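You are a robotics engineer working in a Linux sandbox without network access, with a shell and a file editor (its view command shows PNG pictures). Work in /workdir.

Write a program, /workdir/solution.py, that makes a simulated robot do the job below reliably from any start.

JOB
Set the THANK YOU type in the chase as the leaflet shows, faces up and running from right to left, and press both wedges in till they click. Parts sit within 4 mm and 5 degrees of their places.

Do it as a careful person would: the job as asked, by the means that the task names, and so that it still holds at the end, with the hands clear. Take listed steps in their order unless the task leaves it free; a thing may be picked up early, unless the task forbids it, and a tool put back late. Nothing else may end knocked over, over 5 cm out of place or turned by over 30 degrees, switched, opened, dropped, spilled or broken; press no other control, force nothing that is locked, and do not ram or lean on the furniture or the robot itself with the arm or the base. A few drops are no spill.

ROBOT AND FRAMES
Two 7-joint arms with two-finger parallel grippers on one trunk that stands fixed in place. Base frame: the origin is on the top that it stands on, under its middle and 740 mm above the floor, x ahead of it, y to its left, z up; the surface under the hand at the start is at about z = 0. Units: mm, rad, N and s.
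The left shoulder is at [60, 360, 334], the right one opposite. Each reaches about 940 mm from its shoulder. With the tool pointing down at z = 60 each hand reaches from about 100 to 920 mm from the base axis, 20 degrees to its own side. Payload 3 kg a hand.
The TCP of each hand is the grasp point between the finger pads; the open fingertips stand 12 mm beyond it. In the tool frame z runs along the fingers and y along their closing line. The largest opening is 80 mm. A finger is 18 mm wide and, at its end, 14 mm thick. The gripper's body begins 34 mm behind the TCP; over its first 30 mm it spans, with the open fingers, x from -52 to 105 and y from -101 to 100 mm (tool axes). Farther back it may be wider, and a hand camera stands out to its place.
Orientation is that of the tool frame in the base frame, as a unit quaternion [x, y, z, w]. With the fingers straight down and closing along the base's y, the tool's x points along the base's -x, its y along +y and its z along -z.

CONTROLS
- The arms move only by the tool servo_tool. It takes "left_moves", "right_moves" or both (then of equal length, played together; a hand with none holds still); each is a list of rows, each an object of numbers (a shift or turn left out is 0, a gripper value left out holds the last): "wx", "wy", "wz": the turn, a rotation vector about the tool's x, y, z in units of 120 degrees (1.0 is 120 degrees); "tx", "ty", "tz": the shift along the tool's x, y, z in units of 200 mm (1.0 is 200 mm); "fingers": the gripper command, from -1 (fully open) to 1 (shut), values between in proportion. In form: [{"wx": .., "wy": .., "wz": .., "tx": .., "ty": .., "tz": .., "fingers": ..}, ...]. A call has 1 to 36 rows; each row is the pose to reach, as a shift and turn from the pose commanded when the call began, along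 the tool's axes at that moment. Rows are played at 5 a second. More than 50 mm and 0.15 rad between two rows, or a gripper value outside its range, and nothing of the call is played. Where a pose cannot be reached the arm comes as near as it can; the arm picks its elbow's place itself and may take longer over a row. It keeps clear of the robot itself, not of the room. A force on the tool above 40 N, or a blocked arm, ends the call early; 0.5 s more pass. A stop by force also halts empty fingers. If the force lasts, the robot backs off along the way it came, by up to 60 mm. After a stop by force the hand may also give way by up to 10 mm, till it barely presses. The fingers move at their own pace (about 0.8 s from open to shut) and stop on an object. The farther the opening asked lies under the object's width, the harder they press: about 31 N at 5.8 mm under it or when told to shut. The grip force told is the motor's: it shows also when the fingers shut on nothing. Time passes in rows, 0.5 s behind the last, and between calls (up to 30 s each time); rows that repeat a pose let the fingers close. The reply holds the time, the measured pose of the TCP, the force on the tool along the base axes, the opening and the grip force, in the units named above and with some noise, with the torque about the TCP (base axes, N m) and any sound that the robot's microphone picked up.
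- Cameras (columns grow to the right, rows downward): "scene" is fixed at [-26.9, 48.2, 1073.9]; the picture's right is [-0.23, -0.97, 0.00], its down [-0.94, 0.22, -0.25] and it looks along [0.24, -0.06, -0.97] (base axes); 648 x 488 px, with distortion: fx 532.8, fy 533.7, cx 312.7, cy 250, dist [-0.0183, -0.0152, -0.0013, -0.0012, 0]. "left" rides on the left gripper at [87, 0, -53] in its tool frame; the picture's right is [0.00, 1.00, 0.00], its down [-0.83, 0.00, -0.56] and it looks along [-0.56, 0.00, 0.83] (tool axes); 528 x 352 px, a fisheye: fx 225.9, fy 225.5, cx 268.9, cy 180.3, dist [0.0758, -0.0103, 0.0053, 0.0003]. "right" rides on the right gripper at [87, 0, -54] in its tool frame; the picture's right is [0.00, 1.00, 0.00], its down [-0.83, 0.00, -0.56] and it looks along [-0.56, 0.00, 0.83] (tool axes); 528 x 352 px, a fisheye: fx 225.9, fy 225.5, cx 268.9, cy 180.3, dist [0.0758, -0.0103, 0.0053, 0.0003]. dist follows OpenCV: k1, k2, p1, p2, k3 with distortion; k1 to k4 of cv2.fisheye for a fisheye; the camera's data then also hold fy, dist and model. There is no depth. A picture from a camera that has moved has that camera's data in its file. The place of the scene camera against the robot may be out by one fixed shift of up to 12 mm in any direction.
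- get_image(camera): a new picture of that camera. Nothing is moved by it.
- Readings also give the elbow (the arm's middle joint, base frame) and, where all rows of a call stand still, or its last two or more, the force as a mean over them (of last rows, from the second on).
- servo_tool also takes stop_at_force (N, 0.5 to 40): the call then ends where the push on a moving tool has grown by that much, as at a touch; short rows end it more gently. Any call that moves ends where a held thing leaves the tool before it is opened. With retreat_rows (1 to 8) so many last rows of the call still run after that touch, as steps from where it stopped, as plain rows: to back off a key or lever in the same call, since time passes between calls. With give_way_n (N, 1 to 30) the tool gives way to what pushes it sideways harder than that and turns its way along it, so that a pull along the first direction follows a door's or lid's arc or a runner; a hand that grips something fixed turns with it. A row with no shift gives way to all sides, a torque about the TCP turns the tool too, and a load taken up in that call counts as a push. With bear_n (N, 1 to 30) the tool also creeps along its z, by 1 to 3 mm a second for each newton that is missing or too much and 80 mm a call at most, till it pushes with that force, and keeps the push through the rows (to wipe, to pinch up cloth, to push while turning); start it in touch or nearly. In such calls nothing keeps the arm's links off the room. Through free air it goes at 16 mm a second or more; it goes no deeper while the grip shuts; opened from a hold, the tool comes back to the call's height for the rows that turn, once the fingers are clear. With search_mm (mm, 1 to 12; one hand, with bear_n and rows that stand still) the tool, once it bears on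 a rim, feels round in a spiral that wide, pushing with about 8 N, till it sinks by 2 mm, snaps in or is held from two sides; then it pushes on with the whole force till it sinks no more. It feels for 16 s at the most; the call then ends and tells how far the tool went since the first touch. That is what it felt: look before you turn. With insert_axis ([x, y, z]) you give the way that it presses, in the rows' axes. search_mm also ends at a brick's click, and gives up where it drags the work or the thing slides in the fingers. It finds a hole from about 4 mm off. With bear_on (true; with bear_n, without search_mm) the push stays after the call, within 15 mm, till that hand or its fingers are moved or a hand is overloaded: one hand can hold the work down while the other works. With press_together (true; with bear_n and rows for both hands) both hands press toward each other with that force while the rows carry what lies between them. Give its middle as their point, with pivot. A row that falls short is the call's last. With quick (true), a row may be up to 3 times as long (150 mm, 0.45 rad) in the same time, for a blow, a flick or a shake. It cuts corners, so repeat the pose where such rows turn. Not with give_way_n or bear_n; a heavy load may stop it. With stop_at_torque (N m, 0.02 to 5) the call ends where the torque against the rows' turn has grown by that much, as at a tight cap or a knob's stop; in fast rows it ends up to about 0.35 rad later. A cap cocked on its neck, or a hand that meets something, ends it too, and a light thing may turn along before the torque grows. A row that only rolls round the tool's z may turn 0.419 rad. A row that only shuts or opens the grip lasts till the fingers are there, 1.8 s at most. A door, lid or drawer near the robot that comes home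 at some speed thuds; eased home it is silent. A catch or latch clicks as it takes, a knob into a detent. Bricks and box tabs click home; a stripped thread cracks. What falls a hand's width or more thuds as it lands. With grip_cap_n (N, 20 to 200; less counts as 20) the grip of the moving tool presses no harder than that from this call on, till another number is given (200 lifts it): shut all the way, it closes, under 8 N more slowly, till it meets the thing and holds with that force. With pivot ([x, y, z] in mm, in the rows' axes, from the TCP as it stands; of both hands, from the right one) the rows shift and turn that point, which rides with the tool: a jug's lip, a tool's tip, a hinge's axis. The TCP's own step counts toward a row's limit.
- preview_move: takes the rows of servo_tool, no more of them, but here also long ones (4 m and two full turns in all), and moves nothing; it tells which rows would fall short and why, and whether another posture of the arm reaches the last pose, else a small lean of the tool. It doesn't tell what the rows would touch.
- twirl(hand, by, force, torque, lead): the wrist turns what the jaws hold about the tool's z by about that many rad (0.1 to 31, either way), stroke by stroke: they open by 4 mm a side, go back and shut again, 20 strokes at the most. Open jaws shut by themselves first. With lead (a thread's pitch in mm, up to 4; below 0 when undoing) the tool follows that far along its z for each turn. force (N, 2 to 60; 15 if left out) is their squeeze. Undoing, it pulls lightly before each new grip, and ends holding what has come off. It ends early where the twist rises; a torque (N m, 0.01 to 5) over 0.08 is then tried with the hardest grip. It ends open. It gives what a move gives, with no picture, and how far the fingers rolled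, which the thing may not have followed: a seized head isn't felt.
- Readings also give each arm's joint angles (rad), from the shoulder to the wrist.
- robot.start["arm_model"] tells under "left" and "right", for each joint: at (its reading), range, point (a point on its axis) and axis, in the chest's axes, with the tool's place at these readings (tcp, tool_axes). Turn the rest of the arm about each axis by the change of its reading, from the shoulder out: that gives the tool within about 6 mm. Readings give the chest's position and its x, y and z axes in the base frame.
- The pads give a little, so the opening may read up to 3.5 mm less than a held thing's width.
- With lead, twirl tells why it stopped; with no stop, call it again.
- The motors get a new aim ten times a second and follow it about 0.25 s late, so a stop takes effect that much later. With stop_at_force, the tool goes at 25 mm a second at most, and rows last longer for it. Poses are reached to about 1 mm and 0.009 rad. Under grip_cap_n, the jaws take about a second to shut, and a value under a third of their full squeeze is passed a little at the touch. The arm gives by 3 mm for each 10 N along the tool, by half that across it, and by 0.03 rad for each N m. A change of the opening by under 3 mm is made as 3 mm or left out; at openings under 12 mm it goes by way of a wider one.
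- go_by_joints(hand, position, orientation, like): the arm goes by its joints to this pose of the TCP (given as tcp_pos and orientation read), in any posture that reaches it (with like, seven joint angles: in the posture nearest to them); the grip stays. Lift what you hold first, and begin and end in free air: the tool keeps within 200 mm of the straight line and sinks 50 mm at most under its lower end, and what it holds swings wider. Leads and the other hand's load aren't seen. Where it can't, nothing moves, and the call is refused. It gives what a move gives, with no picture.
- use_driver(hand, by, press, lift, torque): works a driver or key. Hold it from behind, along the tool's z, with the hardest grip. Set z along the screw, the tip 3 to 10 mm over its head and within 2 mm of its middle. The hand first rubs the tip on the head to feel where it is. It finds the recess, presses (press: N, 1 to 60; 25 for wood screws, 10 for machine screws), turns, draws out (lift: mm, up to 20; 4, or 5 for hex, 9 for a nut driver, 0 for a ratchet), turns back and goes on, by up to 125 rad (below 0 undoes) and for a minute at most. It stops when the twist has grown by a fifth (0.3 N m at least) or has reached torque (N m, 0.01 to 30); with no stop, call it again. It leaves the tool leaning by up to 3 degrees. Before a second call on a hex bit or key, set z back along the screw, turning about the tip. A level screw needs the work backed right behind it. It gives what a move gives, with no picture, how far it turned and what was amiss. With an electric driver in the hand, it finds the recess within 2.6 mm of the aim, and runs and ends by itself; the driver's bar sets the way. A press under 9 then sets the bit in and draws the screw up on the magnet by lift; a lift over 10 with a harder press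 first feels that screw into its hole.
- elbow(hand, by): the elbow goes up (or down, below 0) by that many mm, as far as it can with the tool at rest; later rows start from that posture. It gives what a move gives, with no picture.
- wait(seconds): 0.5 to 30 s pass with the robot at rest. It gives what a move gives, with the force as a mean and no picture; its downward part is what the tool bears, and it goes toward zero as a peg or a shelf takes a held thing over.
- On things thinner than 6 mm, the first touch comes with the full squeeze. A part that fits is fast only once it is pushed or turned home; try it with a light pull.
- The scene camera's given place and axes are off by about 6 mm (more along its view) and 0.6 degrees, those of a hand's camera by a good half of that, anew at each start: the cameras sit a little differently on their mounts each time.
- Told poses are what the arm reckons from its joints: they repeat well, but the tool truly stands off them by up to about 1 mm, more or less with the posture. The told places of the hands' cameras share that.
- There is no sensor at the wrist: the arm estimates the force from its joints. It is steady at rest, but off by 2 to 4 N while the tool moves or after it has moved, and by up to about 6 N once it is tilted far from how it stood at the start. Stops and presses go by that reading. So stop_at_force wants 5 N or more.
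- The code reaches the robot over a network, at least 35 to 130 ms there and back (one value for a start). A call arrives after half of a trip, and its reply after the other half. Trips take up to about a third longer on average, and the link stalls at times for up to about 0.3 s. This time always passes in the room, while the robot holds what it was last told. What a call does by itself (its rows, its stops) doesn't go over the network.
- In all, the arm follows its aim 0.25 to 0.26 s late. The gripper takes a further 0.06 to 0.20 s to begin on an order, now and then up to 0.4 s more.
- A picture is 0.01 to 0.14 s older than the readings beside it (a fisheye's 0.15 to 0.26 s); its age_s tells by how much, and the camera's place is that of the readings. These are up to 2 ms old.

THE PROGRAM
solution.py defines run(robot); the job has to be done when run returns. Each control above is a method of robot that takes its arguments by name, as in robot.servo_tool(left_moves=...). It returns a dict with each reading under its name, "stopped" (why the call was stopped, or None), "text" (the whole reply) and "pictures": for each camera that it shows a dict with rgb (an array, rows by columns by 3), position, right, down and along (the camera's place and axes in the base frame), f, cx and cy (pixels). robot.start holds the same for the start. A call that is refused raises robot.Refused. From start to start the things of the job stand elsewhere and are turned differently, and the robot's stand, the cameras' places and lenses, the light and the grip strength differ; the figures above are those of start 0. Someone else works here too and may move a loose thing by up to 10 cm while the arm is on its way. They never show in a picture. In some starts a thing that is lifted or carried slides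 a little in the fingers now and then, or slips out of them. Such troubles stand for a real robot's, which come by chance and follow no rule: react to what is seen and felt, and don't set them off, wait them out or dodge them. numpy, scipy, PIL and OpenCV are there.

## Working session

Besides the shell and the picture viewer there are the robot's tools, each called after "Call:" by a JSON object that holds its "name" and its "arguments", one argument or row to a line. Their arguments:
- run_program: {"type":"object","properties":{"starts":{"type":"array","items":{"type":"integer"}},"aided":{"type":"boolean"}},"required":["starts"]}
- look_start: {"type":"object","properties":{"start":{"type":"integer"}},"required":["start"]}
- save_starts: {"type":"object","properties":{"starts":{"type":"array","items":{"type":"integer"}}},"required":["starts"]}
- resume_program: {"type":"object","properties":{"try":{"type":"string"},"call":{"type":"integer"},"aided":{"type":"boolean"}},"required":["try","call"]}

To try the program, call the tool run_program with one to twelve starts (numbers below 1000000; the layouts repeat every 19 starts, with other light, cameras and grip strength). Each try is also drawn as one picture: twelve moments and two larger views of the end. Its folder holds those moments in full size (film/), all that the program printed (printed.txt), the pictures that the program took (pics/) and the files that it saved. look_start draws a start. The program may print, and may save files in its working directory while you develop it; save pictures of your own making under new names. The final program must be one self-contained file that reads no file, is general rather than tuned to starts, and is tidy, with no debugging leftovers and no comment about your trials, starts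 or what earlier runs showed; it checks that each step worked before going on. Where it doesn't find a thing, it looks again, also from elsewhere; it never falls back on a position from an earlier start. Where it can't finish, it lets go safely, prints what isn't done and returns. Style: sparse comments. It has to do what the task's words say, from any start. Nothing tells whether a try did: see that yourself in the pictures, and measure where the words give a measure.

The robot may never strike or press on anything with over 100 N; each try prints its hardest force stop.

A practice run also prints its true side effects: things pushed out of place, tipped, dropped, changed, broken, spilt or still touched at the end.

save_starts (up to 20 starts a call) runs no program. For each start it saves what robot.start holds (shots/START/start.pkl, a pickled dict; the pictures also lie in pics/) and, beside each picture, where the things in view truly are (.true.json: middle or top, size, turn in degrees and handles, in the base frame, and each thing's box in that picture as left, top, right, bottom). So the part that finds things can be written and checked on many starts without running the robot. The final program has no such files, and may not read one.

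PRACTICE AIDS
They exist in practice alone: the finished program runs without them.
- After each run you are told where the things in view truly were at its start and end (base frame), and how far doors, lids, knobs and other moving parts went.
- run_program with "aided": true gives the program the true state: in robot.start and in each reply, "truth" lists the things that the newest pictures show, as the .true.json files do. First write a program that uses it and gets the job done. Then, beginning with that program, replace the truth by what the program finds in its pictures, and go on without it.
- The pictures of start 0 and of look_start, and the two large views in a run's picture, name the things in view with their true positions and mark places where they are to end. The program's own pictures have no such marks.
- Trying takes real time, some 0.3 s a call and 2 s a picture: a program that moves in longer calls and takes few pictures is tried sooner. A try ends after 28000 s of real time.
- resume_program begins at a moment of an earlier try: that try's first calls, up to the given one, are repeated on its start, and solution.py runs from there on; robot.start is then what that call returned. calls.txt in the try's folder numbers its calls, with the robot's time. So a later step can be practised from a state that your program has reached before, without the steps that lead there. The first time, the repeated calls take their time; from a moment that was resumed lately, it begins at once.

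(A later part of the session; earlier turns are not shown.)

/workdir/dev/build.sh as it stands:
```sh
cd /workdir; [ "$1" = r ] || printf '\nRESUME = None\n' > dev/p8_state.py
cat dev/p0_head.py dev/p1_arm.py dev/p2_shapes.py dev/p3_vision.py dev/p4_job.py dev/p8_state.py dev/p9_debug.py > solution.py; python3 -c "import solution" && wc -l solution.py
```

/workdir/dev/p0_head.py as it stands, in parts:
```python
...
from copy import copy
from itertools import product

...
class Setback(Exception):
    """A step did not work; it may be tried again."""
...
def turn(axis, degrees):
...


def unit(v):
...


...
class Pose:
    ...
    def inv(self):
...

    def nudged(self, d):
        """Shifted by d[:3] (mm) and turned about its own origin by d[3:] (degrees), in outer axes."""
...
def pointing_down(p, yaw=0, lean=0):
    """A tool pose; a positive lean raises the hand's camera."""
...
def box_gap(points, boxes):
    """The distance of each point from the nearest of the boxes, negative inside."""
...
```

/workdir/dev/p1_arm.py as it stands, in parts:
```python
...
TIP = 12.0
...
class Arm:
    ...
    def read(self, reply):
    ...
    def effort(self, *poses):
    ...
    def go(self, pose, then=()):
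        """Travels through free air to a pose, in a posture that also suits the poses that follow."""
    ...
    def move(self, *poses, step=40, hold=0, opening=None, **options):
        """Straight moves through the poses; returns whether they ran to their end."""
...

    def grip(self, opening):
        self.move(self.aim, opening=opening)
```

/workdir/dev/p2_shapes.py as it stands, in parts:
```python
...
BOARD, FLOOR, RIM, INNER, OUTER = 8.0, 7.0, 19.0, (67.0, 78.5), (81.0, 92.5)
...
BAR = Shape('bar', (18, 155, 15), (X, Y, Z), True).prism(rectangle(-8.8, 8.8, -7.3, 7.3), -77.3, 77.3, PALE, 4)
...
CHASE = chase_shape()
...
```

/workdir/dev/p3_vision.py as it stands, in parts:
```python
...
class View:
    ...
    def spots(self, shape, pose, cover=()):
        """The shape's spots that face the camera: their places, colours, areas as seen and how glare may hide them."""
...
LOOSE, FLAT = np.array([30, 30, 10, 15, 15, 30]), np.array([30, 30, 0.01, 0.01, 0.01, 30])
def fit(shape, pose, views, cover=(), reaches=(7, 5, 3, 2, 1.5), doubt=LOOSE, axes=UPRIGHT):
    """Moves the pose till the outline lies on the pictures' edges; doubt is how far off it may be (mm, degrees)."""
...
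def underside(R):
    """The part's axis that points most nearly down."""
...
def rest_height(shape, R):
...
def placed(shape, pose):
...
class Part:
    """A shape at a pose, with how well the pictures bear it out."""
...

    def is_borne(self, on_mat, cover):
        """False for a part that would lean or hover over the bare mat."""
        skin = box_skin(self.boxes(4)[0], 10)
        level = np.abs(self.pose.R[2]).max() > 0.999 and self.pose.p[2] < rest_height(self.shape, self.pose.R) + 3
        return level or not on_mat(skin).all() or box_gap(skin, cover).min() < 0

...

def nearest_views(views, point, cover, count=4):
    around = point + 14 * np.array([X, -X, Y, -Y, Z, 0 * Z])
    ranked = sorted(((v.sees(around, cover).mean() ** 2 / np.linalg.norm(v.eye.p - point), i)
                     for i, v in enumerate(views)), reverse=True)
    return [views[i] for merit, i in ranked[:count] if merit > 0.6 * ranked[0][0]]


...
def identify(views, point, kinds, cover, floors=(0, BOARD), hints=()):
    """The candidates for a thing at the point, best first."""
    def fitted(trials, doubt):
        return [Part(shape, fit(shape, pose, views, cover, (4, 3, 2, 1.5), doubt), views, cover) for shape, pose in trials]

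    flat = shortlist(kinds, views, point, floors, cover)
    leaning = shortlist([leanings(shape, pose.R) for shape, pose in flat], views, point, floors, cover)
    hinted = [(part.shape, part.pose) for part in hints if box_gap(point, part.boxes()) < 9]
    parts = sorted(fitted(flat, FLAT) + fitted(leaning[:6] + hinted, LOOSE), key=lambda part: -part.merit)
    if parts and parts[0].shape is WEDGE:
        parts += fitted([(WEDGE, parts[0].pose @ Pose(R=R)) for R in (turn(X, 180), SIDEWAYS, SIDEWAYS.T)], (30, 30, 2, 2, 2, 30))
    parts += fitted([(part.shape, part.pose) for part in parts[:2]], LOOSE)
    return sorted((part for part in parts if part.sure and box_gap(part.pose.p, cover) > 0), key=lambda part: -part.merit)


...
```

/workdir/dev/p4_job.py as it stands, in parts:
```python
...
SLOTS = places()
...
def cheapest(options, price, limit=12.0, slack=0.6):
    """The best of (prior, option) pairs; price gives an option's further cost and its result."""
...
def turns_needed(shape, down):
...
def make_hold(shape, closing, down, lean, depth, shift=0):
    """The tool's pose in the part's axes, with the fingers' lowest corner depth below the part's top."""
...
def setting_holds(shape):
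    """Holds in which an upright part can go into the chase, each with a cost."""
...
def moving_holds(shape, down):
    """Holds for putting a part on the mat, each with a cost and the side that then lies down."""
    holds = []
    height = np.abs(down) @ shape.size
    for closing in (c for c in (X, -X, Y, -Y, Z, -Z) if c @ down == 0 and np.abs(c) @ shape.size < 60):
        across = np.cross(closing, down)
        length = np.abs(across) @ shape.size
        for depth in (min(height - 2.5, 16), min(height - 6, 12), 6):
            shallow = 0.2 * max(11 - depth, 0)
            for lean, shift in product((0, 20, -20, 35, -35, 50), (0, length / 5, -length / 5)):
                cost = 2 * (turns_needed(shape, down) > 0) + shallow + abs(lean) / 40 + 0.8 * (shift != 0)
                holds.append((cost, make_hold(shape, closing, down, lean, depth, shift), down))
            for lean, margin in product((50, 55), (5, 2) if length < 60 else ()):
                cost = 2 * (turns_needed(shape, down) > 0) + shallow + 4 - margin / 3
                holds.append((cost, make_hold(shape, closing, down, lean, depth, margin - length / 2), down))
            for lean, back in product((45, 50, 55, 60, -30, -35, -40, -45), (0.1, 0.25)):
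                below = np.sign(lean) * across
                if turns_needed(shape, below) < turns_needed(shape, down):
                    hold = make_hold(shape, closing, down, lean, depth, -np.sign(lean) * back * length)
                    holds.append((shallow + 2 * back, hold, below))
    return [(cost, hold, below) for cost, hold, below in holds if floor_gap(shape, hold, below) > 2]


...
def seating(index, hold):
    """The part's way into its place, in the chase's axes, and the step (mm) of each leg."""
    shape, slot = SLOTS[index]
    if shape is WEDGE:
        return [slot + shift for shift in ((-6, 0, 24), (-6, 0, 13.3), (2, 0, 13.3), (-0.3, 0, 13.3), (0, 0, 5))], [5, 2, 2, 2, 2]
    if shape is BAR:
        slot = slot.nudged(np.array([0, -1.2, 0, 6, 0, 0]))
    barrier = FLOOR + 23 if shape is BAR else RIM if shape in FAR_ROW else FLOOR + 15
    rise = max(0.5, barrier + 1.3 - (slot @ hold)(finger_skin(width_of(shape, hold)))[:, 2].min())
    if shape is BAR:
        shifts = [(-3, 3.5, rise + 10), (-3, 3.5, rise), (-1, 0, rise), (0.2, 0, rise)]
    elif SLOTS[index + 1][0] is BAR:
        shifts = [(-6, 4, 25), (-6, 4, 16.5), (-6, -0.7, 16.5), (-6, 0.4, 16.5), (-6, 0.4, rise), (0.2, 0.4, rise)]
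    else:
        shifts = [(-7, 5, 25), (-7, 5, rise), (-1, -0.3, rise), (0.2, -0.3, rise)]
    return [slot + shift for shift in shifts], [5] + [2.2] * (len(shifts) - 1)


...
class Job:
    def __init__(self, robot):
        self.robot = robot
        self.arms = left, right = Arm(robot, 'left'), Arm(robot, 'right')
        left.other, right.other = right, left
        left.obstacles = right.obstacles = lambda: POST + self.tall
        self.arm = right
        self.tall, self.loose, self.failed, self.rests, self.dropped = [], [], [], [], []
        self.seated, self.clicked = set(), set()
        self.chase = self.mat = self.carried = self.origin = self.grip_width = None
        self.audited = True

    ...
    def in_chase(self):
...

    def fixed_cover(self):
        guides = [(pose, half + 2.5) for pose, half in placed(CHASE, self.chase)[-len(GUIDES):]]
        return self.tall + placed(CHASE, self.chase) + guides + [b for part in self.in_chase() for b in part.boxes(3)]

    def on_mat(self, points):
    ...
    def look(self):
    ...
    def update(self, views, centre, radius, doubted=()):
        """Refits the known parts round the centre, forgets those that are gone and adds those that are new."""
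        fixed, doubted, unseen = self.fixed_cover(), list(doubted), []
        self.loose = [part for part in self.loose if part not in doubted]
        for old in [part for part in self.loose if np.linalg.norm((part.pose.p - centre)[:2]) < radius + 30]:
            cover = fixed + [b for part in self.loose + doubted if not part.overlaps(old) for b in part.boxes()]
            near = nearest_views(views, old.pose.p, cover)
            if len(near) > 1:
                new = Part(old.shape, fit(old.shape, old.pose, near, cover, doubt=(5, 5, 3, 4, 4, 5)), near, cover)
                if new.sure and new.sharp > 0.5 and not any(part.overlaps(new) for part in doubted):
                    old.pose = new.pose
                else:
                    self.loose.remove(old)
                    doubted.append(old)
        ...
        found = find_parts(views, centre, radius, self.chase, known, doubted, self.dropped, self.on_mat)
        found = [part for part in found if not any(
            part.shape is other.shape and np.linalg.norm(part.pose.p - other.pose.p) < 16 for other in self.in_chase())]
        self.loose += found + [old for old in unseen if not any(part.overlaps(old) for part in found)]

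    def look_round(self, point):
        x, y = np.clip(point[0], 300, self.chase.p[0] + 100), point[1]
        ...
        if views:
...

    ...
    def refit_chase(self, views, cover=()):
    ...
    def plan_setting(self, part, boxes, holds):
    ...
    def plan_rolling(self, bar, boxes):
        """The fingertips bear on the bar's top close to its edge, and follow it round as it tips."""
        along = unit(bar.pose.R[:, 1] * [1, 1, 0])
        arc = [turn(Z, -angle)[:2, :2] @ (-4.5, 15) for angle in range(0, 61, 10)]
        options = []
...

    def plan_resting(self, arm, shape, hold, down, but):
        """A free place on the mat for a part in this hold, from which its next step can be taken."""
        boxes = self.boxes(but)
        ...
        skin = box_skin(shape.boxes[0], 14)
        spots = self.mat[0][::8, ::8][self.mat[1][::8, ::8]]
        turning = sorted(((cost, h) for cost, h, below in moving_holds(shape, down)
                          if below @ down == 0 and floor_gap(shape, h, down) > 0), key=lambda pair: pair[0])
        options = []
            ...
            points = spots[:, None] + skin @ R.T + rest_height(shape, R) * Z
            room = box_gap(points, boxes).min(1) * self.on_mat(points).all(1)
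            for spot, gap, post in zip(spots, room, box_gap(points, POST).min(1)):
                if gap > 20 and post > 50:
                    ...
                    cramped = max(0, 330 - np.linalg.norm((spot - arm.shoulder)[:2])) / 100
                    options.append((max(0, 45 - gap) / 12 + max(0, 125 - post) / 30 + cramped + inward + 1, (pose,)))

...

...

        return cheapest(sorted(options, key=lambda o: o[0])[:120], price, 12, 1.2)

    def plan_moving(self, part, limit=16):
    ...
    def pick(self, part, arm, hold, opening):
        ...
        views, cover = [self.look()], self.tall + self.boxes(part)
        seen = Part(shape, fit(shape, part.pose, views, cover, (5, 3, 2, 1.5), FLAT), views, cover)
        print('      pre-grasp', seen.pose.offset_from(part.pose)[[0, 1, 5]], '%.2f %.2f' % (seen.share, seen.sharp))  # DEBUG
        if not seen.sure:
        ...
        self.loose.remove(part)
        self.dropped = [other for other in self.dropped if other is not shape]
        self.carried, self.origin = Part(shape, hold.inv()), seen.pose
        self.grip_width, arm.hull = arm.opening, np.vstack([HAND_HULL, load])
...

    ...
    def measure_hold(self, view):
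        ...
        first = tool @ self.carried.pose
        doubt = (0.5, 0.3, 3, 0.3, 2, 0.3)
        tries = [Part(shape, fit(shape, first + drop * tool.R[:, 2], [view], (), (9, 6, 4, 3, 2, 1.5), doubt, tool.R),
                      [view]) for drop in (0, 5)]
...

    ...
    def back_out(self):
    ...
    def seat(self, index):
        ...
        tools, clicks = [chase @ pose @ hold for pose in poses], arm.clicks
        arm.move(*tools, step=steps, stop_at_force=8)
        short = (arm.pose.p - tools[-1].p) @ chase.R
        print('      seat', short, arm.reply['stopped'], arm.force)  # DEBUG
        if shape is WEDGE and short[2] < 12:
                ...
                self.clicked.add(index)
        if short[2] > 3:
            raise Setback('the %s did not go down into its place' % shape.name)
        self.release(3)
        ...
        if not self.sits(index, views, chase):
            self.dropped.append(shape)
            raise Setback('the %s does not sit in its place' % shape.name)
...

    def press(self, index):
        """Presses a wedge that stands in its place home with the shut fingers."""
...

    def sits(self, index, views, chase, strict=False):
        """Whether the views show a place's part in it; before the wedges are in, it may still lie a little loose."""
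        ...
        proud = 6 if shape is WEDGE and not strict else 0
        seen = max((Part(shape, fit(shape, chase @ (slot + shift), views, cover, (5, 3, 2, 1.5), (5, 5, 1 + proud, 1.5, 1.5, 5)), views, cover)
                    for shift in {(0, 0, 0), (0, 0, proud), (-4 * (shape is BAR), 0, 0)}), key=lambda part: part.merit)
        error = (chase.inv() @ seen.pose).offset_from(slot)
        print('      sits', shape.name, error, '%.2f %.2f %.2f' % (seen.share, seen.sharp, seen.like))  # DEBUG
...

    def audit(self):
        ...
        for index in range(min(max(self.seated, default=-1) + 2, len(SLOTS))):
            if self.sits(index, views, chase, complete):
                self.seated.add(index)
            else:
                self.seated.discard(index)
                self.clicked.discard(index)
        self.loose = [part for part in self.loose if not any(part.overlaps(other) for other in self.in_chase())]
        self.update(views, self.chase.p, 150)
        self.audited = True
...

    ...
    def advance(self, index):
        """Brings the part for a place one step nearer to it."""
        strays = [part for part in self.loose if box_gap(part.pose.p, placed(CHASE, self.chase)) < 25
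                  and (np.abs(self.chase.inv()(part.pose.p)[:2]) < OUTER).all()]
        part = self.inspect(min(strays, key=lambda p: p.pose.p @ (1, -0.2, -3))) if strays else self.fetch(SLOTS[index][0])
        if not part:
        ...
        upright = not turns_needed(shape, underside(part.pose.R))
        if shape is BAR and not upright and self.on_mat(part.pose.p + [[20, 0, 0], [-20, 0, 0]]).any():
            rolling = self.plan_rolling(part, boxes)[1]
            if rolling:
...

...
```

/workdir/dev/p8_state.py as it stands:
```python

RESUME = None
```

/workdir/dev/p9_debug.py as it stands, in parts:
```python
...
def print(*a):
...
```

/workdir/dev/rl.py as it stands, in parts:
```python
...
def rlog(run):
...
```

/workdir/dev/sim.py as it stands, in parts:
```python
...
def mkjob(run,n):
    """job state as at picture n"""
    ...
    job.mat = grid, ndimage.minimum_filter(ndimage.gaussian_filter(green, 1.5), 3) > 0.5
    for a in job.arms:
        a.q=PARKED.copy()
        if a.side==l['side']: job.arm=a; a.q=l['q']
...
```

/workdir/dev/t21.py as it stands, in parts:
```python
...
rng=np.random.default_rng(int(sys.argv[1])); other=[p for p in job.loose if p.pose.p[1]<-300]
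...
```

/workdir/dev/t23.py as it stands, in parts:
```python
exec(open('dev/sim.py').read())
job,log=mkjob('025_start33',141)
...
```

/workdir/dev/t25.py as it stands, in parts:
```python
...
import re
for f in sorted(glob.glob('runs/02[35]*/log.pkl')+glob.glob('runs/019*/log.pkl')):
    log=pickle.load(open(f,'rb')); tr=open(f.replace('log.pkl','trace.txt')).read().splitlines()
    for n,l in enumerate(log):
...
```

```bash
cd /workdir && timeout 550 python3 dev/t23.py
```

```text
mat spots [[33, -232], [33, -136], [33, -104], [33, -72], [65, -232], [65, -200], [65, -168], [65, -136], [65, -104], [65, -72], [65, -40], [65, -8], [65, 23], [97, -264], [97, -232], [97, -200], [97, -168], [97, -136], [97, -104], [97, -72], [97, -40], [97, -8], [129, -296], [129, -264], [129, -232], [129, -200], [129, -168], [129, -136], [129, -104], [129, -72], [129, -40], [129, -8], [161, -360], [161, -328], [161, -296], [161, -264], [161, -232], [161, -200], [161, -168], [161, -136], [161, -104], [161, -72], [161, -40], [161, -8], [161, 23], [193, -328], [193, -296], [193, -264], [193, -232], [193, -200], [193, -168], [193, -136], [193, -104], [193, -72], [193, -40], [225, -296], [225, -40], [257, -296], [257, -40], [289, -296], [289, -40]]
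[ 189.68 -410.2     9.46] [-0.79 -0.61 -0.1 ] 1
7.9 right [-0.36  0.58 -0.73]  rest 10.7 (array([  97.85, -168.65,    8.  ]), array([ 0., -1.,  0.])) 3s
8.4 right [-0.36  0.58 -0.73]  rest 10.6 (array([  97.85, -168.65,    8.  ]), array([ 0., -1.,  0.])) 3s
9.4 right [-0.31  0.53 -0.79]  rest 10.4 (array([ 129.85, -232.65,    8.  ]), array([ 0.71, -0.71,  0.  ])) 4s
10.0 right [-0.31  0.53 -0.79]  rest 10.5 (array([ 129.85, -232.65,    8.  ]), array([ 0.71, -0.71,  0.  ])) 4s
10.1 right [-0.31  0.53 -0.79]  rest 10.9 (array([  97.85, -200.65,    8.  ]), array([ 0.71, -0.71,  0.  ])) 4s
[  99.69 -169.77    6.63] [ 0.03 -1.    0.01] 1
4.7 right [-0.77 -0.03 -0.64]  rest 11.0 (array([  97.85, -200.65,    8.  ]), array([ 0.71, -0.71,  0.  ])) 3s
5.1 right [-0.77 -0.03 -0.64]  rest 11.0 (array([  97.85, -200.65,    8.  ]), array([ 0.71, -0.71,  0.  ])) 3s
5.1 right [-0.77 -0.03 -0.64]  rest 10.9 (array([  97.85, -200.65,    8.  ]), array([ 0.71, -0.71,  0.  ])) 3s
5.4 right [-0.77 -0.03 -0.64]  rest 11.0 (array([  97.85, -168.65,    8.  ]), array([ 0., -1.,  0.])) 3s
5.5 right [-0.77 -0.03 -0.64]  rest 11.0 (array([  97.85, -200.65,    8.  ]), array([ 0.71, -0.71,  0.  ])) 4s
```

```bash
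cd /workdir && python3 -c "
from PIL import Image
a=Image.open('shots/14/pics/000_scene.png') if __import__('os').path.exists('shots/14/pics/000_scene.png') else None
import glob; print(glob.glob('shots/14/pics/*'))
b=Image.open(glob.glob('shots/18/pics/*scene.png')[0]); a=Image.open(glob.glob('shots/14/pics/*scene.png')[0])
m=Image.new('RGB',(1296,488)); m.paste(a,(0,0)); m.paste(b,(648,0)); m.save('pics/b.png')"
```

```text
['shots/14/pics/000_scene.png', 'shots/14/pics/000_left.json', 'shots/14/pics/000_left.png', 'shots/14/pics/000_scene.json', 'shots/14/pics/000_scene.true.json', 'shots/14/pics/000_right.true.json', 'shots/14/pics/000_right.png', 'shots/14/pics/000_left.true.json', 'shots/14/pics/000_right.json']
```

View /workdir/pics/b.png

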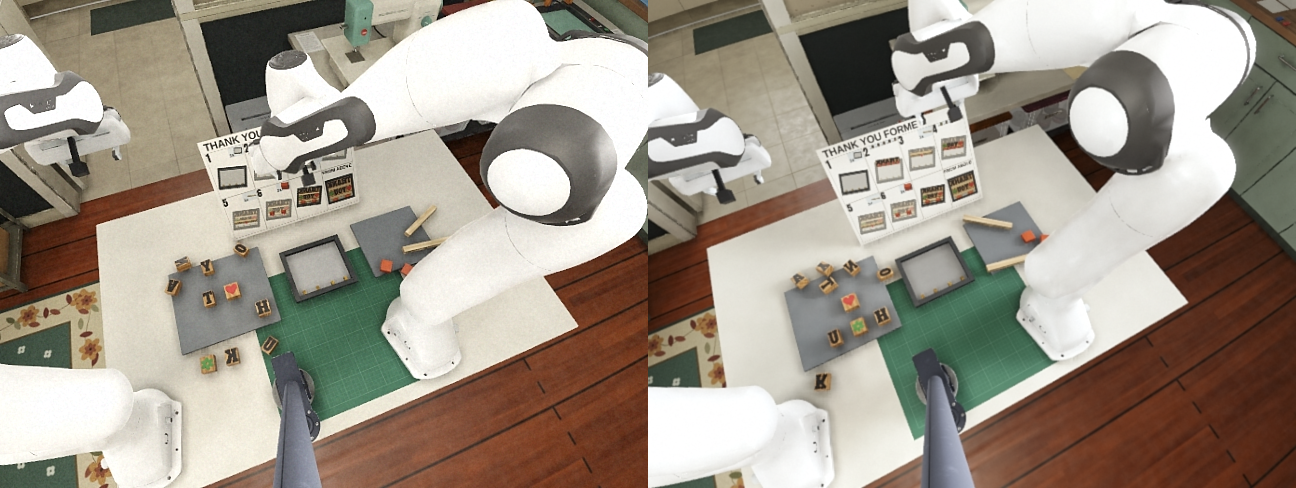

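```bash
cd /workdir && cp -r dev dev_bak_025 && python3 - <<'EOF'
import re
def sub(path, old, new, n=1):
    s=open(path).read(); assert s.count(old)>=1, old; assert n!=1 or s.count(old)==1, ('multi',old); open(path,'w').write(s.replace(old,new))
V,J='dev/p3_vision.py','dev/p4_job.py'
# --- bar along its length
sub(V,'''def nearest_views(''','''def best_fit(shape, poses, views, cover, doubt):
    return max((Part(shape, fit(shape, pose, views, cover, (5, 3, 2, 1.5), doubt), views, cover) for pose in poses),
               key=lambda part: part.merit)


def slid(shape, pose):
    """Starts for a fit; only its short ends tell where a bar lies along its length."""
    return [pose + shift * pose.R[:, 1] for shift in ((0, -6, 6) if shape is BAR else (0,))]


def nearest_views(''')
sub(V,'''    parts += fitted([(part.shape, part.pose) for part in parts[:2]], LOOSE)
''','''    parts += fitted([(part.shape, pose) for part in parts[:2] for pose in slid(part.shape, part.pose)], LOOSE)
''')
sub(J,'''        seen = Part(shape, fit(shape, part.pose, views, cover, (5, 3, 2, 1.5), FLAT), views, cover)
''','''        seen = best_fit(shape, slid(shape, part.pose), views, cover, FLAT)
''')
sub(J,'''        doubt = (0.5, 0.3, 3, 0.3, 2, 0.3)
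''','''        doubt = (1.5 if shape is BAR else 0.5, 0.3, 3, 0.3, 2, 0.3)
''')
sub(J,'''        shifts = [(-3, 3.5, rise + 10), (-3, 3.5, rise), (-1, 0, rise), (0.2, 0, rise)]''',
      '''        shifts = [(-3, 2.5, rise + 10), (-3, 2.5, rise), (-0.5, 0, rise), (0, -2.8, rise)]''')
sub(J,'''slot.nudged(np.array([0, -1.2, 0, 6, 0, 0]))''','''slot.nudged(6 * np.eye(6)[3])''')
sub(J,'rise = max(0.5,','rise = max(1.2,')
sub(J,'''        arm.move(*tools, step=steps, stop_at_force=8)
        short = (arm.pose.p - tools[-1].p) @ chase.R
''','''        arm.feel_along(tools, steps)
        short = (arm.pose.p - tools[-1].p) @ chase.R
''')
sub(J,"        if short[2] > 3:\n","        if short[2] > 3.5:\n")
sub('dev/p1_arm.py','''    def grip(self''','''    def feel_along(self, poses, steps):
        """Guarded legs; a touch close to the end of one counts as that end, and the rest follows no lower."""
        while poses and not self.move(*poses, step=steps[-len(poses):], stop_at_force=8):
            near = [i for i, pose in enumerate(poses) if np.linalg.norm(self.pose.p - pose.p) < 3.5]
            print('      touch', len(poses), near, self.force)  # DEBUG
            if not near:
                break
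            lift = max(0, self.pose.p[2] - poses[near[-1]].p[2] + 0.5)
            poses = [pose + lift * Z for pose in poses[near[-1] + 1:]]

    def grip(self''')
sub(J,'''        seen = max((Part(shape, fit(shape, chase @ (slot + shift), views, cover, (5, 3, 2, 1.5), (5, 5, 1 + proud, 1.5, 1.5, 5)), views, cover)
                    for shift in {(0, 0, 0), (0, 0, proud), (-4 * (shape is BAR), 0, 0)}), key=lambda part: part.merit)
''','''        starts = [slot] + [slot + proud * Z] * bool(proud)
        if shape is BAR:
            starts += [slot + -4 * X] + [Pose(slot.p + (-1, 3 * end, 6), turn(X, 4.4 * end)) for end in (-1, 1)]
        seen = best_fit(shape, [chase @ pose for pose in starts], views, cover, (5, 5, 1 + proud, 1.5, 1.5, 5))
''')
# --- echoes
sub(J,'''        found = [part for part in found if not any(
            part.shape is other.shape and np.linalg.norm(part.pose.p - other.pose.p) < 16 for other in self.in_chase())]
''','''        found = [part for part in found if not self.is_echo(part)]
''')
sub(J,'''    def look_round(self''','''    def is_echo(self, part):
        """Whether a find is made of the parts that are set: it lies in them, or on them without having been dropped."""
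        boxes, centre = [b for other in self.in_chase() for b in other.boxes()], part.pose.p
        return box_gap(centre, boxes) < 6.5 or part.shape not in self.dropped and box_gap(np.r_[centre[:2], RIM], boxes) < 2

    def look_round(self''')
sub(J,'''        self.tall, self.loose, self.failed, self.rests, self.dropped = [], [], [], [], []
        self.seated, self.clicked = set(), set()''','''        self.tall, self.loose, self.failed, self.rests, self.on_boards = [], [], [], [], []
        self.seated, self.clicked, self.dropped = set(), set(), set()''')
sub(J,'''        self.dropped = [other for other in self.dropped if other is not shape]
''','''        self.dropped.discard(shape)
        if seen.is_level() and abs(seen.pose.p[2] - rest_height(shape, seen.pose.R) - BOARD) < 2 and not self.is_over_chase(seen):
            self.on_boards.append(seen.pose.p[:2])
''')
sub(J,'self.dropped.append(','self.dropped.add(',2)
sub(J,'''            if self.sits(index, views, chase, complete):
                self.seated.add(index)
            else:
                self.seated.discard(index)
                self.clicked.discard(index)
''','''            if self.sits(index, views, chase, complete):
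                self.seated.add(index)
            elif index in self.seated:
                self.seated.remove(index)
                self.clicked.discard(index)
                self.dropped.add(SLOTS[index][0])
''')
sub(J,'''    def fixed_cover(self''','''    def is_over_chase(self, part):
        return (np.abs(self.chase.inv()(part.pose.p)[:2]) < OUTER).all()

    def resting_spots(self):
        """Places known to be flat: on the mat, and midway between those where parts lay on one board."""
        between = [np.r_[(a + b) / 2, BOARD] for a, b in combinations(self.on_boards, 2) if 40 < np.linalg.norm(a - b) < 160]
        between = list({tuple(spot // 45): spot for spot in between}.values())
        return np.vstack([self.mat[0][::8, ::8][self.mat[1][::8, ::8]], *between])

    def fixed_cover(self''')
sub('dev/p0_head.py','import product','import combinations, product')
sub(J,'''        strays = [part for part in self.loose if box_gap(part.pose.p, placed(CHASE, self.chase)) < 25
                  and (np.abs(self.chase.inv()(part.pose.p)[:2]) < OUTER).all()]
''','''        strays = [part for part in self.loose if self.is_over_chase(part)]
''')
sub(V,'''    def is_borne(self''','''    def is_level(self):
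        return np.abs(self.pose.R[2]).max() > 0.999

    def is_borne(self''')
sub(V,'''        level = np.abs(self.pose.R[2]).max() > 0.999 and self.pose.p[2] < rest_height(self.shape, self.pose.R) + 3
        return level or''','''        flat = self.is_level() and self.pose.p[2] < rest_height(self.shape, self.pose.R) + 3
        return flat or''')
# --- resting
sub(J,'''        spots = self.mat[0][::8, ::8][self.mat[1][::8, ::8]]
''','''        spots = self.resting_spots()
''')
sub(J,'''* self.on_mat(points).all(1)
''','''* (self.on_mat(points).all(1) | (spots[:, 2] > 0))
''')
sub(J,'''+ cramped + inward + 1, (pose,)))''','''+ cramped + inward + 1 + spot[2] / BOARD, (pose,)))''')
sub(J,'[:120], price','[:200], price')
sub(J,'"""A free place on the mat for','"""A free place for')
sub(J,'"""Holds for putting a part on the mat,','"""Holds for putting a part elsewhere,')
sub(J,'''        if shape is BAR and not upright and self.on_mat(part.pose.p + [[20, 0, 0], [-20, 0, 0]]).any():
''','''        if shape is BAR and self.hanging_end(part, index):
            return self.nudge(part, index)
        if shape is BAR and not upright:
''')
sub(J,'''        along = unit(bar.pose.R[:, 1] * [1, 1, 0])
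''','''        if not self.on_mat(bar.pose.p + [[20, 0, 0], [-20, 0, 0]]).any():
            return 12, None
        along = unit(bar.pose.R[:, 1] * [1, 1, 0])
''')
sub(J,'''            for lean, shift in product((0, 20, -20, 35, -35, 50), (0, length / 5, -length / 5)):
                cost = 2 * (turns_needed(shape, down) > 0) + shallow + abs(lean) / 40 + 0.8 * (shift != 0)
                holds.append((cost, make_hold(shape, closing, down, lean, depth, shift), down))
''','''            for lean, shift in product((0, 20, -20, 35, -35, 50), (0, 0.2, -0.2) + (0.4, -0.4) * (shape is BAR)):
                cost = 2 * (turns_needed(shape, down) > 0) + shallow + abs(lean) / 40 + 20 * shift ** 2
                holds.append((cost, make_hold(shape, closing, down, lean, depth, shift * length), down))
''')
# --- press / nudge
s=open(J).read()
a,b=s.index('    def press(self'),s.index('    def sits(self')
s=s[:a]+'''    def point_at(self, tip):
        """Brings the shut fingers over a point of the chase; returns the pose in which their tips are at it."""
        tools = [self.chase @ pointing_down(tip + TIP * Z, yaw) for yaw in (0, 180)]
        _, choice = cheapest([(0, pair) for pair in product(self.arms, tools)],
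                             lambda arm, tool: (arm.effort(tool + 45 * Z, tool), (arm, tool)))
        if not choice:
            raise Setback('the fingers do not reach that place in the chase')
        arm, tool = choice
        self.go(arm, tool + 45 * Z, [tool])
        before = self.chase
        self.refit_chase([self.look()])
        arm.grip(0)
        return self.chase @ before.inv() @ tool

    def press(self, index):
        """Presses a wedge that stands in its place home."""
        tool = self.point_at(SLOTS[index][1](17 * Z))
        arm, clicks = self.arm, self.arm.clicks
        arm.move(tool + 18 * Z, tool, step=(5, 1.5), stop_at_force=6)
        arm.move(arm.aim, hold=14, bear_n=30)
        if arm.clicks == clicks and not arm.reply['stopped']:
            arm.move(arm.aim + -10 * Z, step=1, hold=3)
        if arm.clicks == clicks:
            raise Setback('the wedge did not click')
        self.clicked.add(index)
        self.back_out()

    def hanging_end(self, bar, index):
        """The side (1 or -1) at which a bar lies in its place with its end on the rim, or 0."""
        pose = self.chase.inv() @ bar.pose
        axis, (x, y, z) = pose.R[:, 1] * np.sign(pose.R[1, 1]), pose.p - SLOTS[index][1].p
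        hangs = abs(x) < 8 and abs(y) < 16 and z < 9 and abs(axis[0]) < 0.09 and 0.03 < abs(axis[2]) < 0.12
        return np.sign(axis[2]) if hangs and SLOTS[index][0] is BAR and abs(pose.R[2, 2]) > 0.9 else 0

    def nudge(self, bar, index):
        """Pushes a bar by its hanging end till that drops off the rim."""
        end = self.hanging_end(bar, index)
        x, y, _ = self.chase.inv()(bar.pose.p)
        tool = self.point_at(np.array([x - 2, y + end * 99, RIM + 5]))
        pushed = tool + self.chase.R[:, 1] * (end * 90.5 - y - end * 99)
        self.arm.move(tool + 14 * Z, tool, pushed, step=(5, 2.2, 1.6), stop_at_force=9)
        self.back_out()
        self.loose.remove(bar)
        self.audited = False

'''+s[b:]
open(J,'w').write(s)
EOF
sh dev/build.sh
cat > dev/t26.py <<'EOF'
exec(open('dev/sim.py').read())
import io,contextlib
for f in sorted(glob.glob('runs/02[35]*/log.pkl')):
    run=f[5:-8]; log=rlog(run); tr=open(f.replace('log.pkl','trace.txt')).read().splitlines()
    for i,t in enumerate(tr):
        if 'sits bar' in t and 'sits' not in tr[i-1]:
            n=int(t[1:t.index(']')]); l=log[n-1]; job=Job.__new__(Job); job.seated=set(l['seated']); job.chase=Pose(*l['chase']); job.loose=[]
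            idx=5 if 5 not in job.seated else 11; v=V(l)
            with contextlib.redirect_stdout(io.StringIO()) as o:
                ch=job.refit_chase([v],placed(BAR,job.chase@SLOTS[idx][1])); r=job.sits(idx,[v],ch)
            T=min((t for t in l['truth'] if 'spacer' in t['name']),key=lambda t:np.linalg.norm(t['centre']-ch(SLOTS[idx][1].p)))
            print(run,n,r,o.getvalue().splitlines()[-1].strip(),'true',ch.inv()(T['centre'])-SLOTS[idx][1].p,T['tilt'])
EOF
python3 dev/t26.py
```

```text
1716 solution.py
023_start10 67 True sits bar [-3.57  2.18 -0.13 -0.9  -0.1   0.79] 0.84 0.39 0.70 true [-4.37  0.83  0.27] 0
023_start10 109 True sits bar [-2.49 -0.87 -0.03 -0.06 -0.2  -0.42] 0.64 0.54 0.70 true [-2.33 -0.56  0.36] 0
023_start11 58 True sits bar [-1.63 -0.26 -0.57 -0.   -0.08 -0.1 ] 0.94 0.71 0.70 true [-0.66 -0.12  0.36] 0
023_start11 100 True sits bar [-0.79  1.06 -0.13 -0.82 -0.04  0.12] 0.93 0.60 0.70 true [ 0.26 -0.41  0.52] 0
023_start14 58 True sits bar [-3.36  1.45 -0.21 -0.89 -0.07  1.27] 1.00 0.52 0.70 true [-3.29 -1.25  0.28] 0
025_start12 61 True sits bar [-0.55  0.87  0.03 -0.62  0.11  0.12] 0.98 0.59 0.70 true [0.43 0.34 0.59] 180
025_start12 91 True sits bar [-1.11  1.28 -0.24 -1.24  0.02  0.09] 0.99 0.64 0.70 true [-0.06 -0.1   0.23] 0
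025_start16 58 True sits bar [-3.51 -0.1   0.15  0.08  0.07  0.25] 0.98 0.75 0.70 true [-3.94 -0.1   0.5 ] 0
025_start16 92 True sits bar [-0.68  0.21  0.83 -0.43  0.12  0.29] 1.00 0.59 0.70 true [-1.47  0.22  0.63] 0
025_start17 58 False sits bar [-2.48  3.83  6.01  3.33  0.16  0.12] 0.50 0.61 0.70 true [-1.74  4.16  6.19] 5
025_start18 63 True sits bar [-2.76  1.85  0.24 -0.77 -0.01 -0.36] 0.90 0.64 0.70 true [-3.17 -0.51  0.54] 0
025_start25 78 True sits bar [-2.13  0.84 -0.71 -0.79  0.   -1.42] 0.92 0.70 0.70 true [-1.1   0.33  0.59] 0
025_start25 108 True sits bar [-0.14  0.55 -0.35 -0.47 -0.03  0.34] 0.84 0.56 0.70 true [ 0.5  -0.72  0.48] 0
025_start3 60 True sits bar [-1.03 -0.22 -1.1   0.62 -0.58  0.08] 1.00 0.61 0.70 true [-0.28 -1.13  0.44] 0
025_start3 90 True sits bar [-0.59  0.48 -0.54 -0.95 -0.01  0.2 ] 0.99 0.69 0.70 true [-0.75 -0.75  0.44] 0
025_start32 58 True sits bar [-0.99  1.87  0.01 -0.99  0.01  0.03] 1.00 0.75 0.70 true [-1.13 -1.01  0.86] 0
025_start32 96 True sits bar [-1.98  1.01 -0.2  -0.66 -0.05 -0.44] 1.00 0.53 0.70 true [-2.28 -0.73  0.58] 0
025_start33 58 True sits bar [-0.73  0.35 -0.42 -0.77  0.    0.43] 0.85 0.40 0.70 true [-0.84 -0.29  0.59] 0
025_start33 129 True sits bar [-0.92  0.84 -0.45 -0.63 -0.07 -0.26] 0.92 0.55 0.70 true [-0.87 -0.12  0.56] 0
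025_start4 54 True sits bar [-5.23  0.12 -0.28  0.42 -0.4  -0.18] 0.99 0.68 0.70 true [-4.8  -0.37  0.35] 0
025_start4 84 True sits bar [-0.78  0.33 -0.89 -0.16 -0.06  0.24] 0.89 0.63 0.70 true [-0.75  0.12  0.36] 0
025_start5 54 True sits bar [-0.92  2.1  -0.12 -0.68 -0.01  0.01] 0.87 0.70 0.70 true [-0.59  1.49  0.64] 0
025_start5 92 True sits bar [-1.49  1.65 -0.37 -0.74  0.08 -1.06] 0.68 0.60 0.70 true [-0.73  0.24  0.85] 0
025_start7 54 True sits bar [-0.24  1.18 -0.25 -1.18 -0.    0.15] 0.83 0.50 0.70 true [ 0.81 -0.43  0.49] 0
025_start7 84 True sits bar [-0.89  0.82 -0.73  0.58 -0.29  0.05] 0.99 0.66 0.70 true [-0.81  1.82  0.7 ] 0
025_start9 74 True sits bar [-0.58 -1.55  0.69  0.3   0.03  0.41] 1.00 0.64 0.70 true [-0.76  0.84  0.44] 0
025_start9 140 True sits bar [-1.98  1.92  0.22 -1.29  0.    0.2 ] 1.00 0.45 0.70 true [-1.87  0.92  0.45] 0
```

```bash
cd /workdir && python3 - <<'EOF'
s=open('dev/sim.py').read()
s=s.replace("    for a in job.arms:\n","    job.on_boards=[np.array(p[0][:2]) for nm,p in log[first]['loose'] if abs(p[0][2]-19.5)<2 and nm in [SLOTS[i][0].name for i in job.seated]]\n    for a in job.arms:\n",1)
open('dev/sim.py','w').write(s)
EOF
cat > dev/t23.py <<'EOF'
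exec(open('dev/sim.py').read())
def play(run,n,name,index):
    job,log=mkjob(run,n); print(run,n,len(job.resting_spots()),len(job.on_boards))
    part=min((p for p in job.loose if p.shape.name==name),key=lambda p:np.linalg.norm(p.pose.p-log[n-1]['tool'][0]))
    for k in range(6):
        t=time.time(); boxes=job.boxes(part); up=not turns_needed(part.shape,underside(part.pose.R))
        cost,setting=job.plan_setting(part,boxes,setting_holds(part.shape)) if up else (14,None)
        print('  at',part.pose.p,part.pose.R[:,2],'set %.1f'%cost)
        if setting and (cost<4 or k): return
        c,m=job.plan_moving(part,22)
        if not m: print('  none'); return
        T=part.pose@m[1]; print('   move %.1f'%c,m[0].side,m[1].p,T.R[:,2],'->',(m[3]@m[1]).R[:,2],'%.0fs'%(time.time()-t))
        job.rests.append(m[3]@m[1]); part.pose=m[3]; job.arm=m[0]
play('025_start18',118,'bar',11)
play('025_start33',131,'wedge',12)
play('025_start33',141,'wedge',13)
play('025_start33',145,'wedge',13)
EOF
timeout 570 python3 dev/t23.py
```

```text
025_start18 118 82 7
  at [ 211.32 -335.32   15.5 ] [ 0. -0.  1.] set 9.0
   move 6.5 right [  0.   -35.6    9.61] [-0.12 -0.76 -0.64] -> [ 0.77 -0.   -0.64] 8s
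  at [415.78 167.86  15.5 ] [-0. -0.  1.] set 0.6
025_start33 131 70 6
  at [ 222.41 -356.37   16.  ] [ 0.84 -0.55 -0.  ] set 14.0
   move 3.5 right [-12.26  -0.     8.31] [-0.68  0.45 -0.57] -> [ 0.    0.57 -0.82] 2s
  at [334.46 188.61  25.  ] [0. 0. 1.] set 1.9
025_start33 141 70 6
  at [ 189.68 -410.2     9.46] [-0.79 -0.61 -0.1 ] set 14.0
   move 10.4 right [-16.26  14.91  -0.  ] [-0.36  0.58 -0.73] -> [ 0.82 -0.   -0.57] 5s
  at [406.47  76.8   16.  ] [0. 1. 0.] set 14.0
   move 3.0 right [-12.26  -0.     8.31] [-0.   -0.82 -0.57] -> [ 0.    0.57 -0.82] 4s
  at [334.46 188.61  25.  ] [0. 0. 1.] set 1.9
025_start33 145 70 6
  at [  99.69 -169.77    6.63] [ 0.03 -1.    0.01] set 14.0
   move 7.7 left [-10.   0.  -0.] [ 0.   -0.01 -1.  ] -> [ 0.  0. -1.] 36s
  at [406.47  76.8   16.  ] [-1.  0.  0.] set 14.0
   move 4.4 right [-12.26  -0.     8.31] [ 0.82 -0.   -0.57] -> [ 0.    0.57 -0.82] 1s
  at [334.46 188.61  25.  ] [0. 0. 1.] set 1.9
```

```bash
cd /workdir && cat dev/resume.py dev/t21.py; python3 dev/resume.py 025_start17 58; sh dev/build.sh r; nproc
```

```text
# usage: resume.py RUN PIC  -> state after picture PIC (seated taken from the next picture)
import sys,pickle,glob,numpy as np
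d=sorted(glob.glob(f'runs/*{sys.argv[1]}'))[-1]; log=pickle.load(open(d+'/log.pkl','rb')); n=int(sys.argv[2]); l=log[min(n,len(log)-1)]
L=lambda x:[L(y) for y in x] if isinstance(x,(list,tuple)) else {k:L(v) for k,v in x.items()} if isinstance(x,dict) else np.asarray(x).tolist()
S=dict(chase=L(l['chase']),tall=L(l['tall']),seated=L(l['seated']),side=log[n-1]['side'])
for x in log: S[x['side']]=L(x['mount'])
open('dev/p8_state.py','w').write('\nRESUME = %r\n'%S)
calls=[x.split() for x in open(d+'/calls.txt')]; g=[c for c in calls if 'get_image' in c]
print(d,g[n-1+len(g)-len(log)],sorted(S['seated']))
exec(open('dev/sim.py').read())
job,log=mkjob('020_start6',81)
for sh in (WEDGE,BLOCKS[0],BLOCKS[6]):
  for down in (X,Y,Z):
    print(sh.name,down,[(round(c,1),h.R[:,1].round().tolist(),round(angle_between(h.R[:,2],down))) for c,h,b in moving_holds(sh,down) if b@down==0 and floor_gap(sh,h,down)>0][:10])
rng=np.random.default_rng(int(sys.argv[1])); other=[p for p in job.loose if p.pose.p[1]<-300]
for trial in range(int(sys.argv[2])):
    sh=[WEDGE,WEDGE,BLOCKS[5],BAR][trial%4]
    st=[UPRIGHT,SIDEWAYS,SIDEWAYS.T,ENDWISE,ENDWISE.T,turn(X,180)][rng.integers(6)] if sh is not BAR else [UPRIGHT,ENDWISE][rng.integers(2)]
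    while True:
        R=turn(Z,rng.uniform(0,360))@st; p=np.array([rng.uniform(130,330),rng.uniform(-280,80),rest_height(sh,R)])
        sk=Pose(p,R)(box_skin(sh.boxes[0],10))
        job.loose=list(other)
        if box_gap(sk,job.boxes()+POST).min()>8 and job.on_mat(sk).all(): break
    part=Part(sh,Pose(p,R)); job.rests=[]; job.seated=set(range(12 if sh is WEDGE else 11 if sh is BAR else 10)); out=[]; t=time.time()
    for k in range(7):
        job.loose=other+[part]; boxes=job.boxes(part); up=not turns_needed(sh,underside(part.pose.R))
        out.append('(%d,%d)t%d'%(*part.pose.p[:2],turns_needed(sh,underside(part.pose.R))))
        if sh is BAR and not up and job.plan_rolling(part,boxes)[1]: out.append('ROLL'); break
        cost,setting=job.plan_setting(part,boxes,setting_holds(sh)) if up else (14,None)
        if setting: out.append('SET %.1f'%cost); break
        c,m=job.plan_moving(part,16)
        if not m: out.append('STUCK'); break
        job.arm=m[0]; job.rests.append(m[3]@m[1]); part=Part(sh,m[3]); out.append('%s%.1f'%(m[0].side[0],c))
    print(sh.name,' '.join(out),'%.0fs'%(time.time()-t),flush=True)
runs/025_start17 ['200', '407.5', 's', 'get_image'] [0, 1, 2, 3, 4, 5]
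1716 solution.py
2
```

```bash
cd /workdir && python3 - <<'EOF'
exec(open('dev/p8_state.py').read()); RESUME['seated'].pop(5)
open('dev/p8_state.py','w').write('\nRESUME = %r\n'%RESUME)
s=open('dev/t21.py').read()
s=s[:s.index('for sh in')].replace("'020_start6',81","'025_start33',141")+s[s.index('rng='):]
s=s.replace("other=[p for p in job.loose if p.pose.p[1]<-300]","other=[]").replace("rng.uniform(130,330),rng.uniform(-280,80)","rng.uniform(90,480),rng.uniform(-520,150)").replace("job.on_mat(sk).all()","min(np.linalg.norm((sk-a.shoulder)[:,:2],axis=1).min() for a in job.arms)>115 and box_gap(sk,job.tall).min()>10").replace("plan_moving(part,16)","plan_moving(part,22)")
open('dev/t21.py','w').write(s)
EOF
sh dev/build.sh r; (nohup python3 dev/t21.py 1 60 > dev/t21.out 2>&1 &)
```

```text
1716 solution.py
```

Call:
{"name": "resume_program", "arguments": {
  "try": "025_start17",
  "call": 200,
  "aided": true
}}

```text
start 17: the program ran to its end; ended at 937 s after 230 calls; force stops 0; side effects: none; picture: runs/026_start17/film.png
truly, at the start (base frame, mm): letter t block middle [354.0, 261.0, 20.0], turned -91.0 degrees; letter h block middle [476.0, 122.0, 19.0], turned 22.0 degrees; letter a block middle [455.0, 351.0, 20.0], turned -139.0 degrees; letter n block middle [464.0, 211.0, 20.0], turned -93.0 degrees; letter k block middle [174.0, 275.0, 12.0], turned 119.0 degrees; spacer bar middle [406.0, -289.0, 16.0], turned -99.0 degrees; heart ornament middle [353.0, 195.0, 20.0], turned -91.0 degrees; letter y block middle [449.0, 266.0, 20.0], turned -39.0 degrees; letter o block middle [410.0, 72.0, 16.0], turned 20.0 degrees; letter u block middle [182.0, 183.0, 12.0], turned -116.0 degrees; flower ornament middle [277.0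, 196.0, 20.0], turned -91.0 degrees; spacer bar middle [355.0, -320.0, 16.0], turned -90.0 degrees; locking wedge middle [280.0, -227.0, 16.0], turned 68.0 degrees; locking wedge middle [297.0, -278.0, 16.0], turned -152.0 degrees; type leaflet middle [610.0, -70.0, 133.0], turned -90.0 degrees; type board middle [353.0, 227.0, 4.0], turned -91.0 degrees
truly, at the end (base frame, mm): letter t block middle [387.0, -134.0, 19.0], turned -90.0 degrees; letter h block middle [387.0, -103.0, 19.0], turned 90.0 degrees; letter a block middle [387.0, -70.0, 19.0], turned -90.0 degrees; letter n block middle [387.0, -40.0, 19.0], turned -90.0 degrees; letter k block middle [387.0, -8.0, 19.0], turned -90.0 degrees; spacer bar middle [358.0, -70.0, 15.0], turned 90.0 degrees; heart ornament middle [329.0, -129.0, 19.0], turned -90.0 degrees; letter y block middle [329.0, -96.0, 19.0], turned -90.0 degrees; letter o block middle [329.0, -68.0, 19.0], turned -90.0 degrees; letter u block middle [328.0, -42.0, 19.0], turned -90.0 degrees; flower ornament middle [328.0, -11.0, 19.0], turned -91.0 degrees; spacer bar middle [355.0, -320.0, 16.0], turned -90.0 degrees; locking wedge middle [280.0, -227.0, 16.0], turned 68.0 degrees; locking wedge middle [297.0, -278.0, 16.0], turned -152.0 degrees
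[49] Setback: the bar is not where it was
[52] Setback: the bar is not where it was
[55] Setback: the bar is not where it was
[58] Setback: the bar is not where it was
[61] Setback: the bar is not where it was
[64] Setback: the bar is not where it was
[67] Setback: the bar is not where it was
[70] Setback: the bar is not where it was
[73] Setback: the bar is not where it was
[76] Setback: the bar is not where it was
[79] Setback: the bar is not where it was
[82] Setback: the bar is not where it was
[85] Setback: the bar is not where it was
[85] end: seated 11 clicked 0 time 937 cpu 137
```

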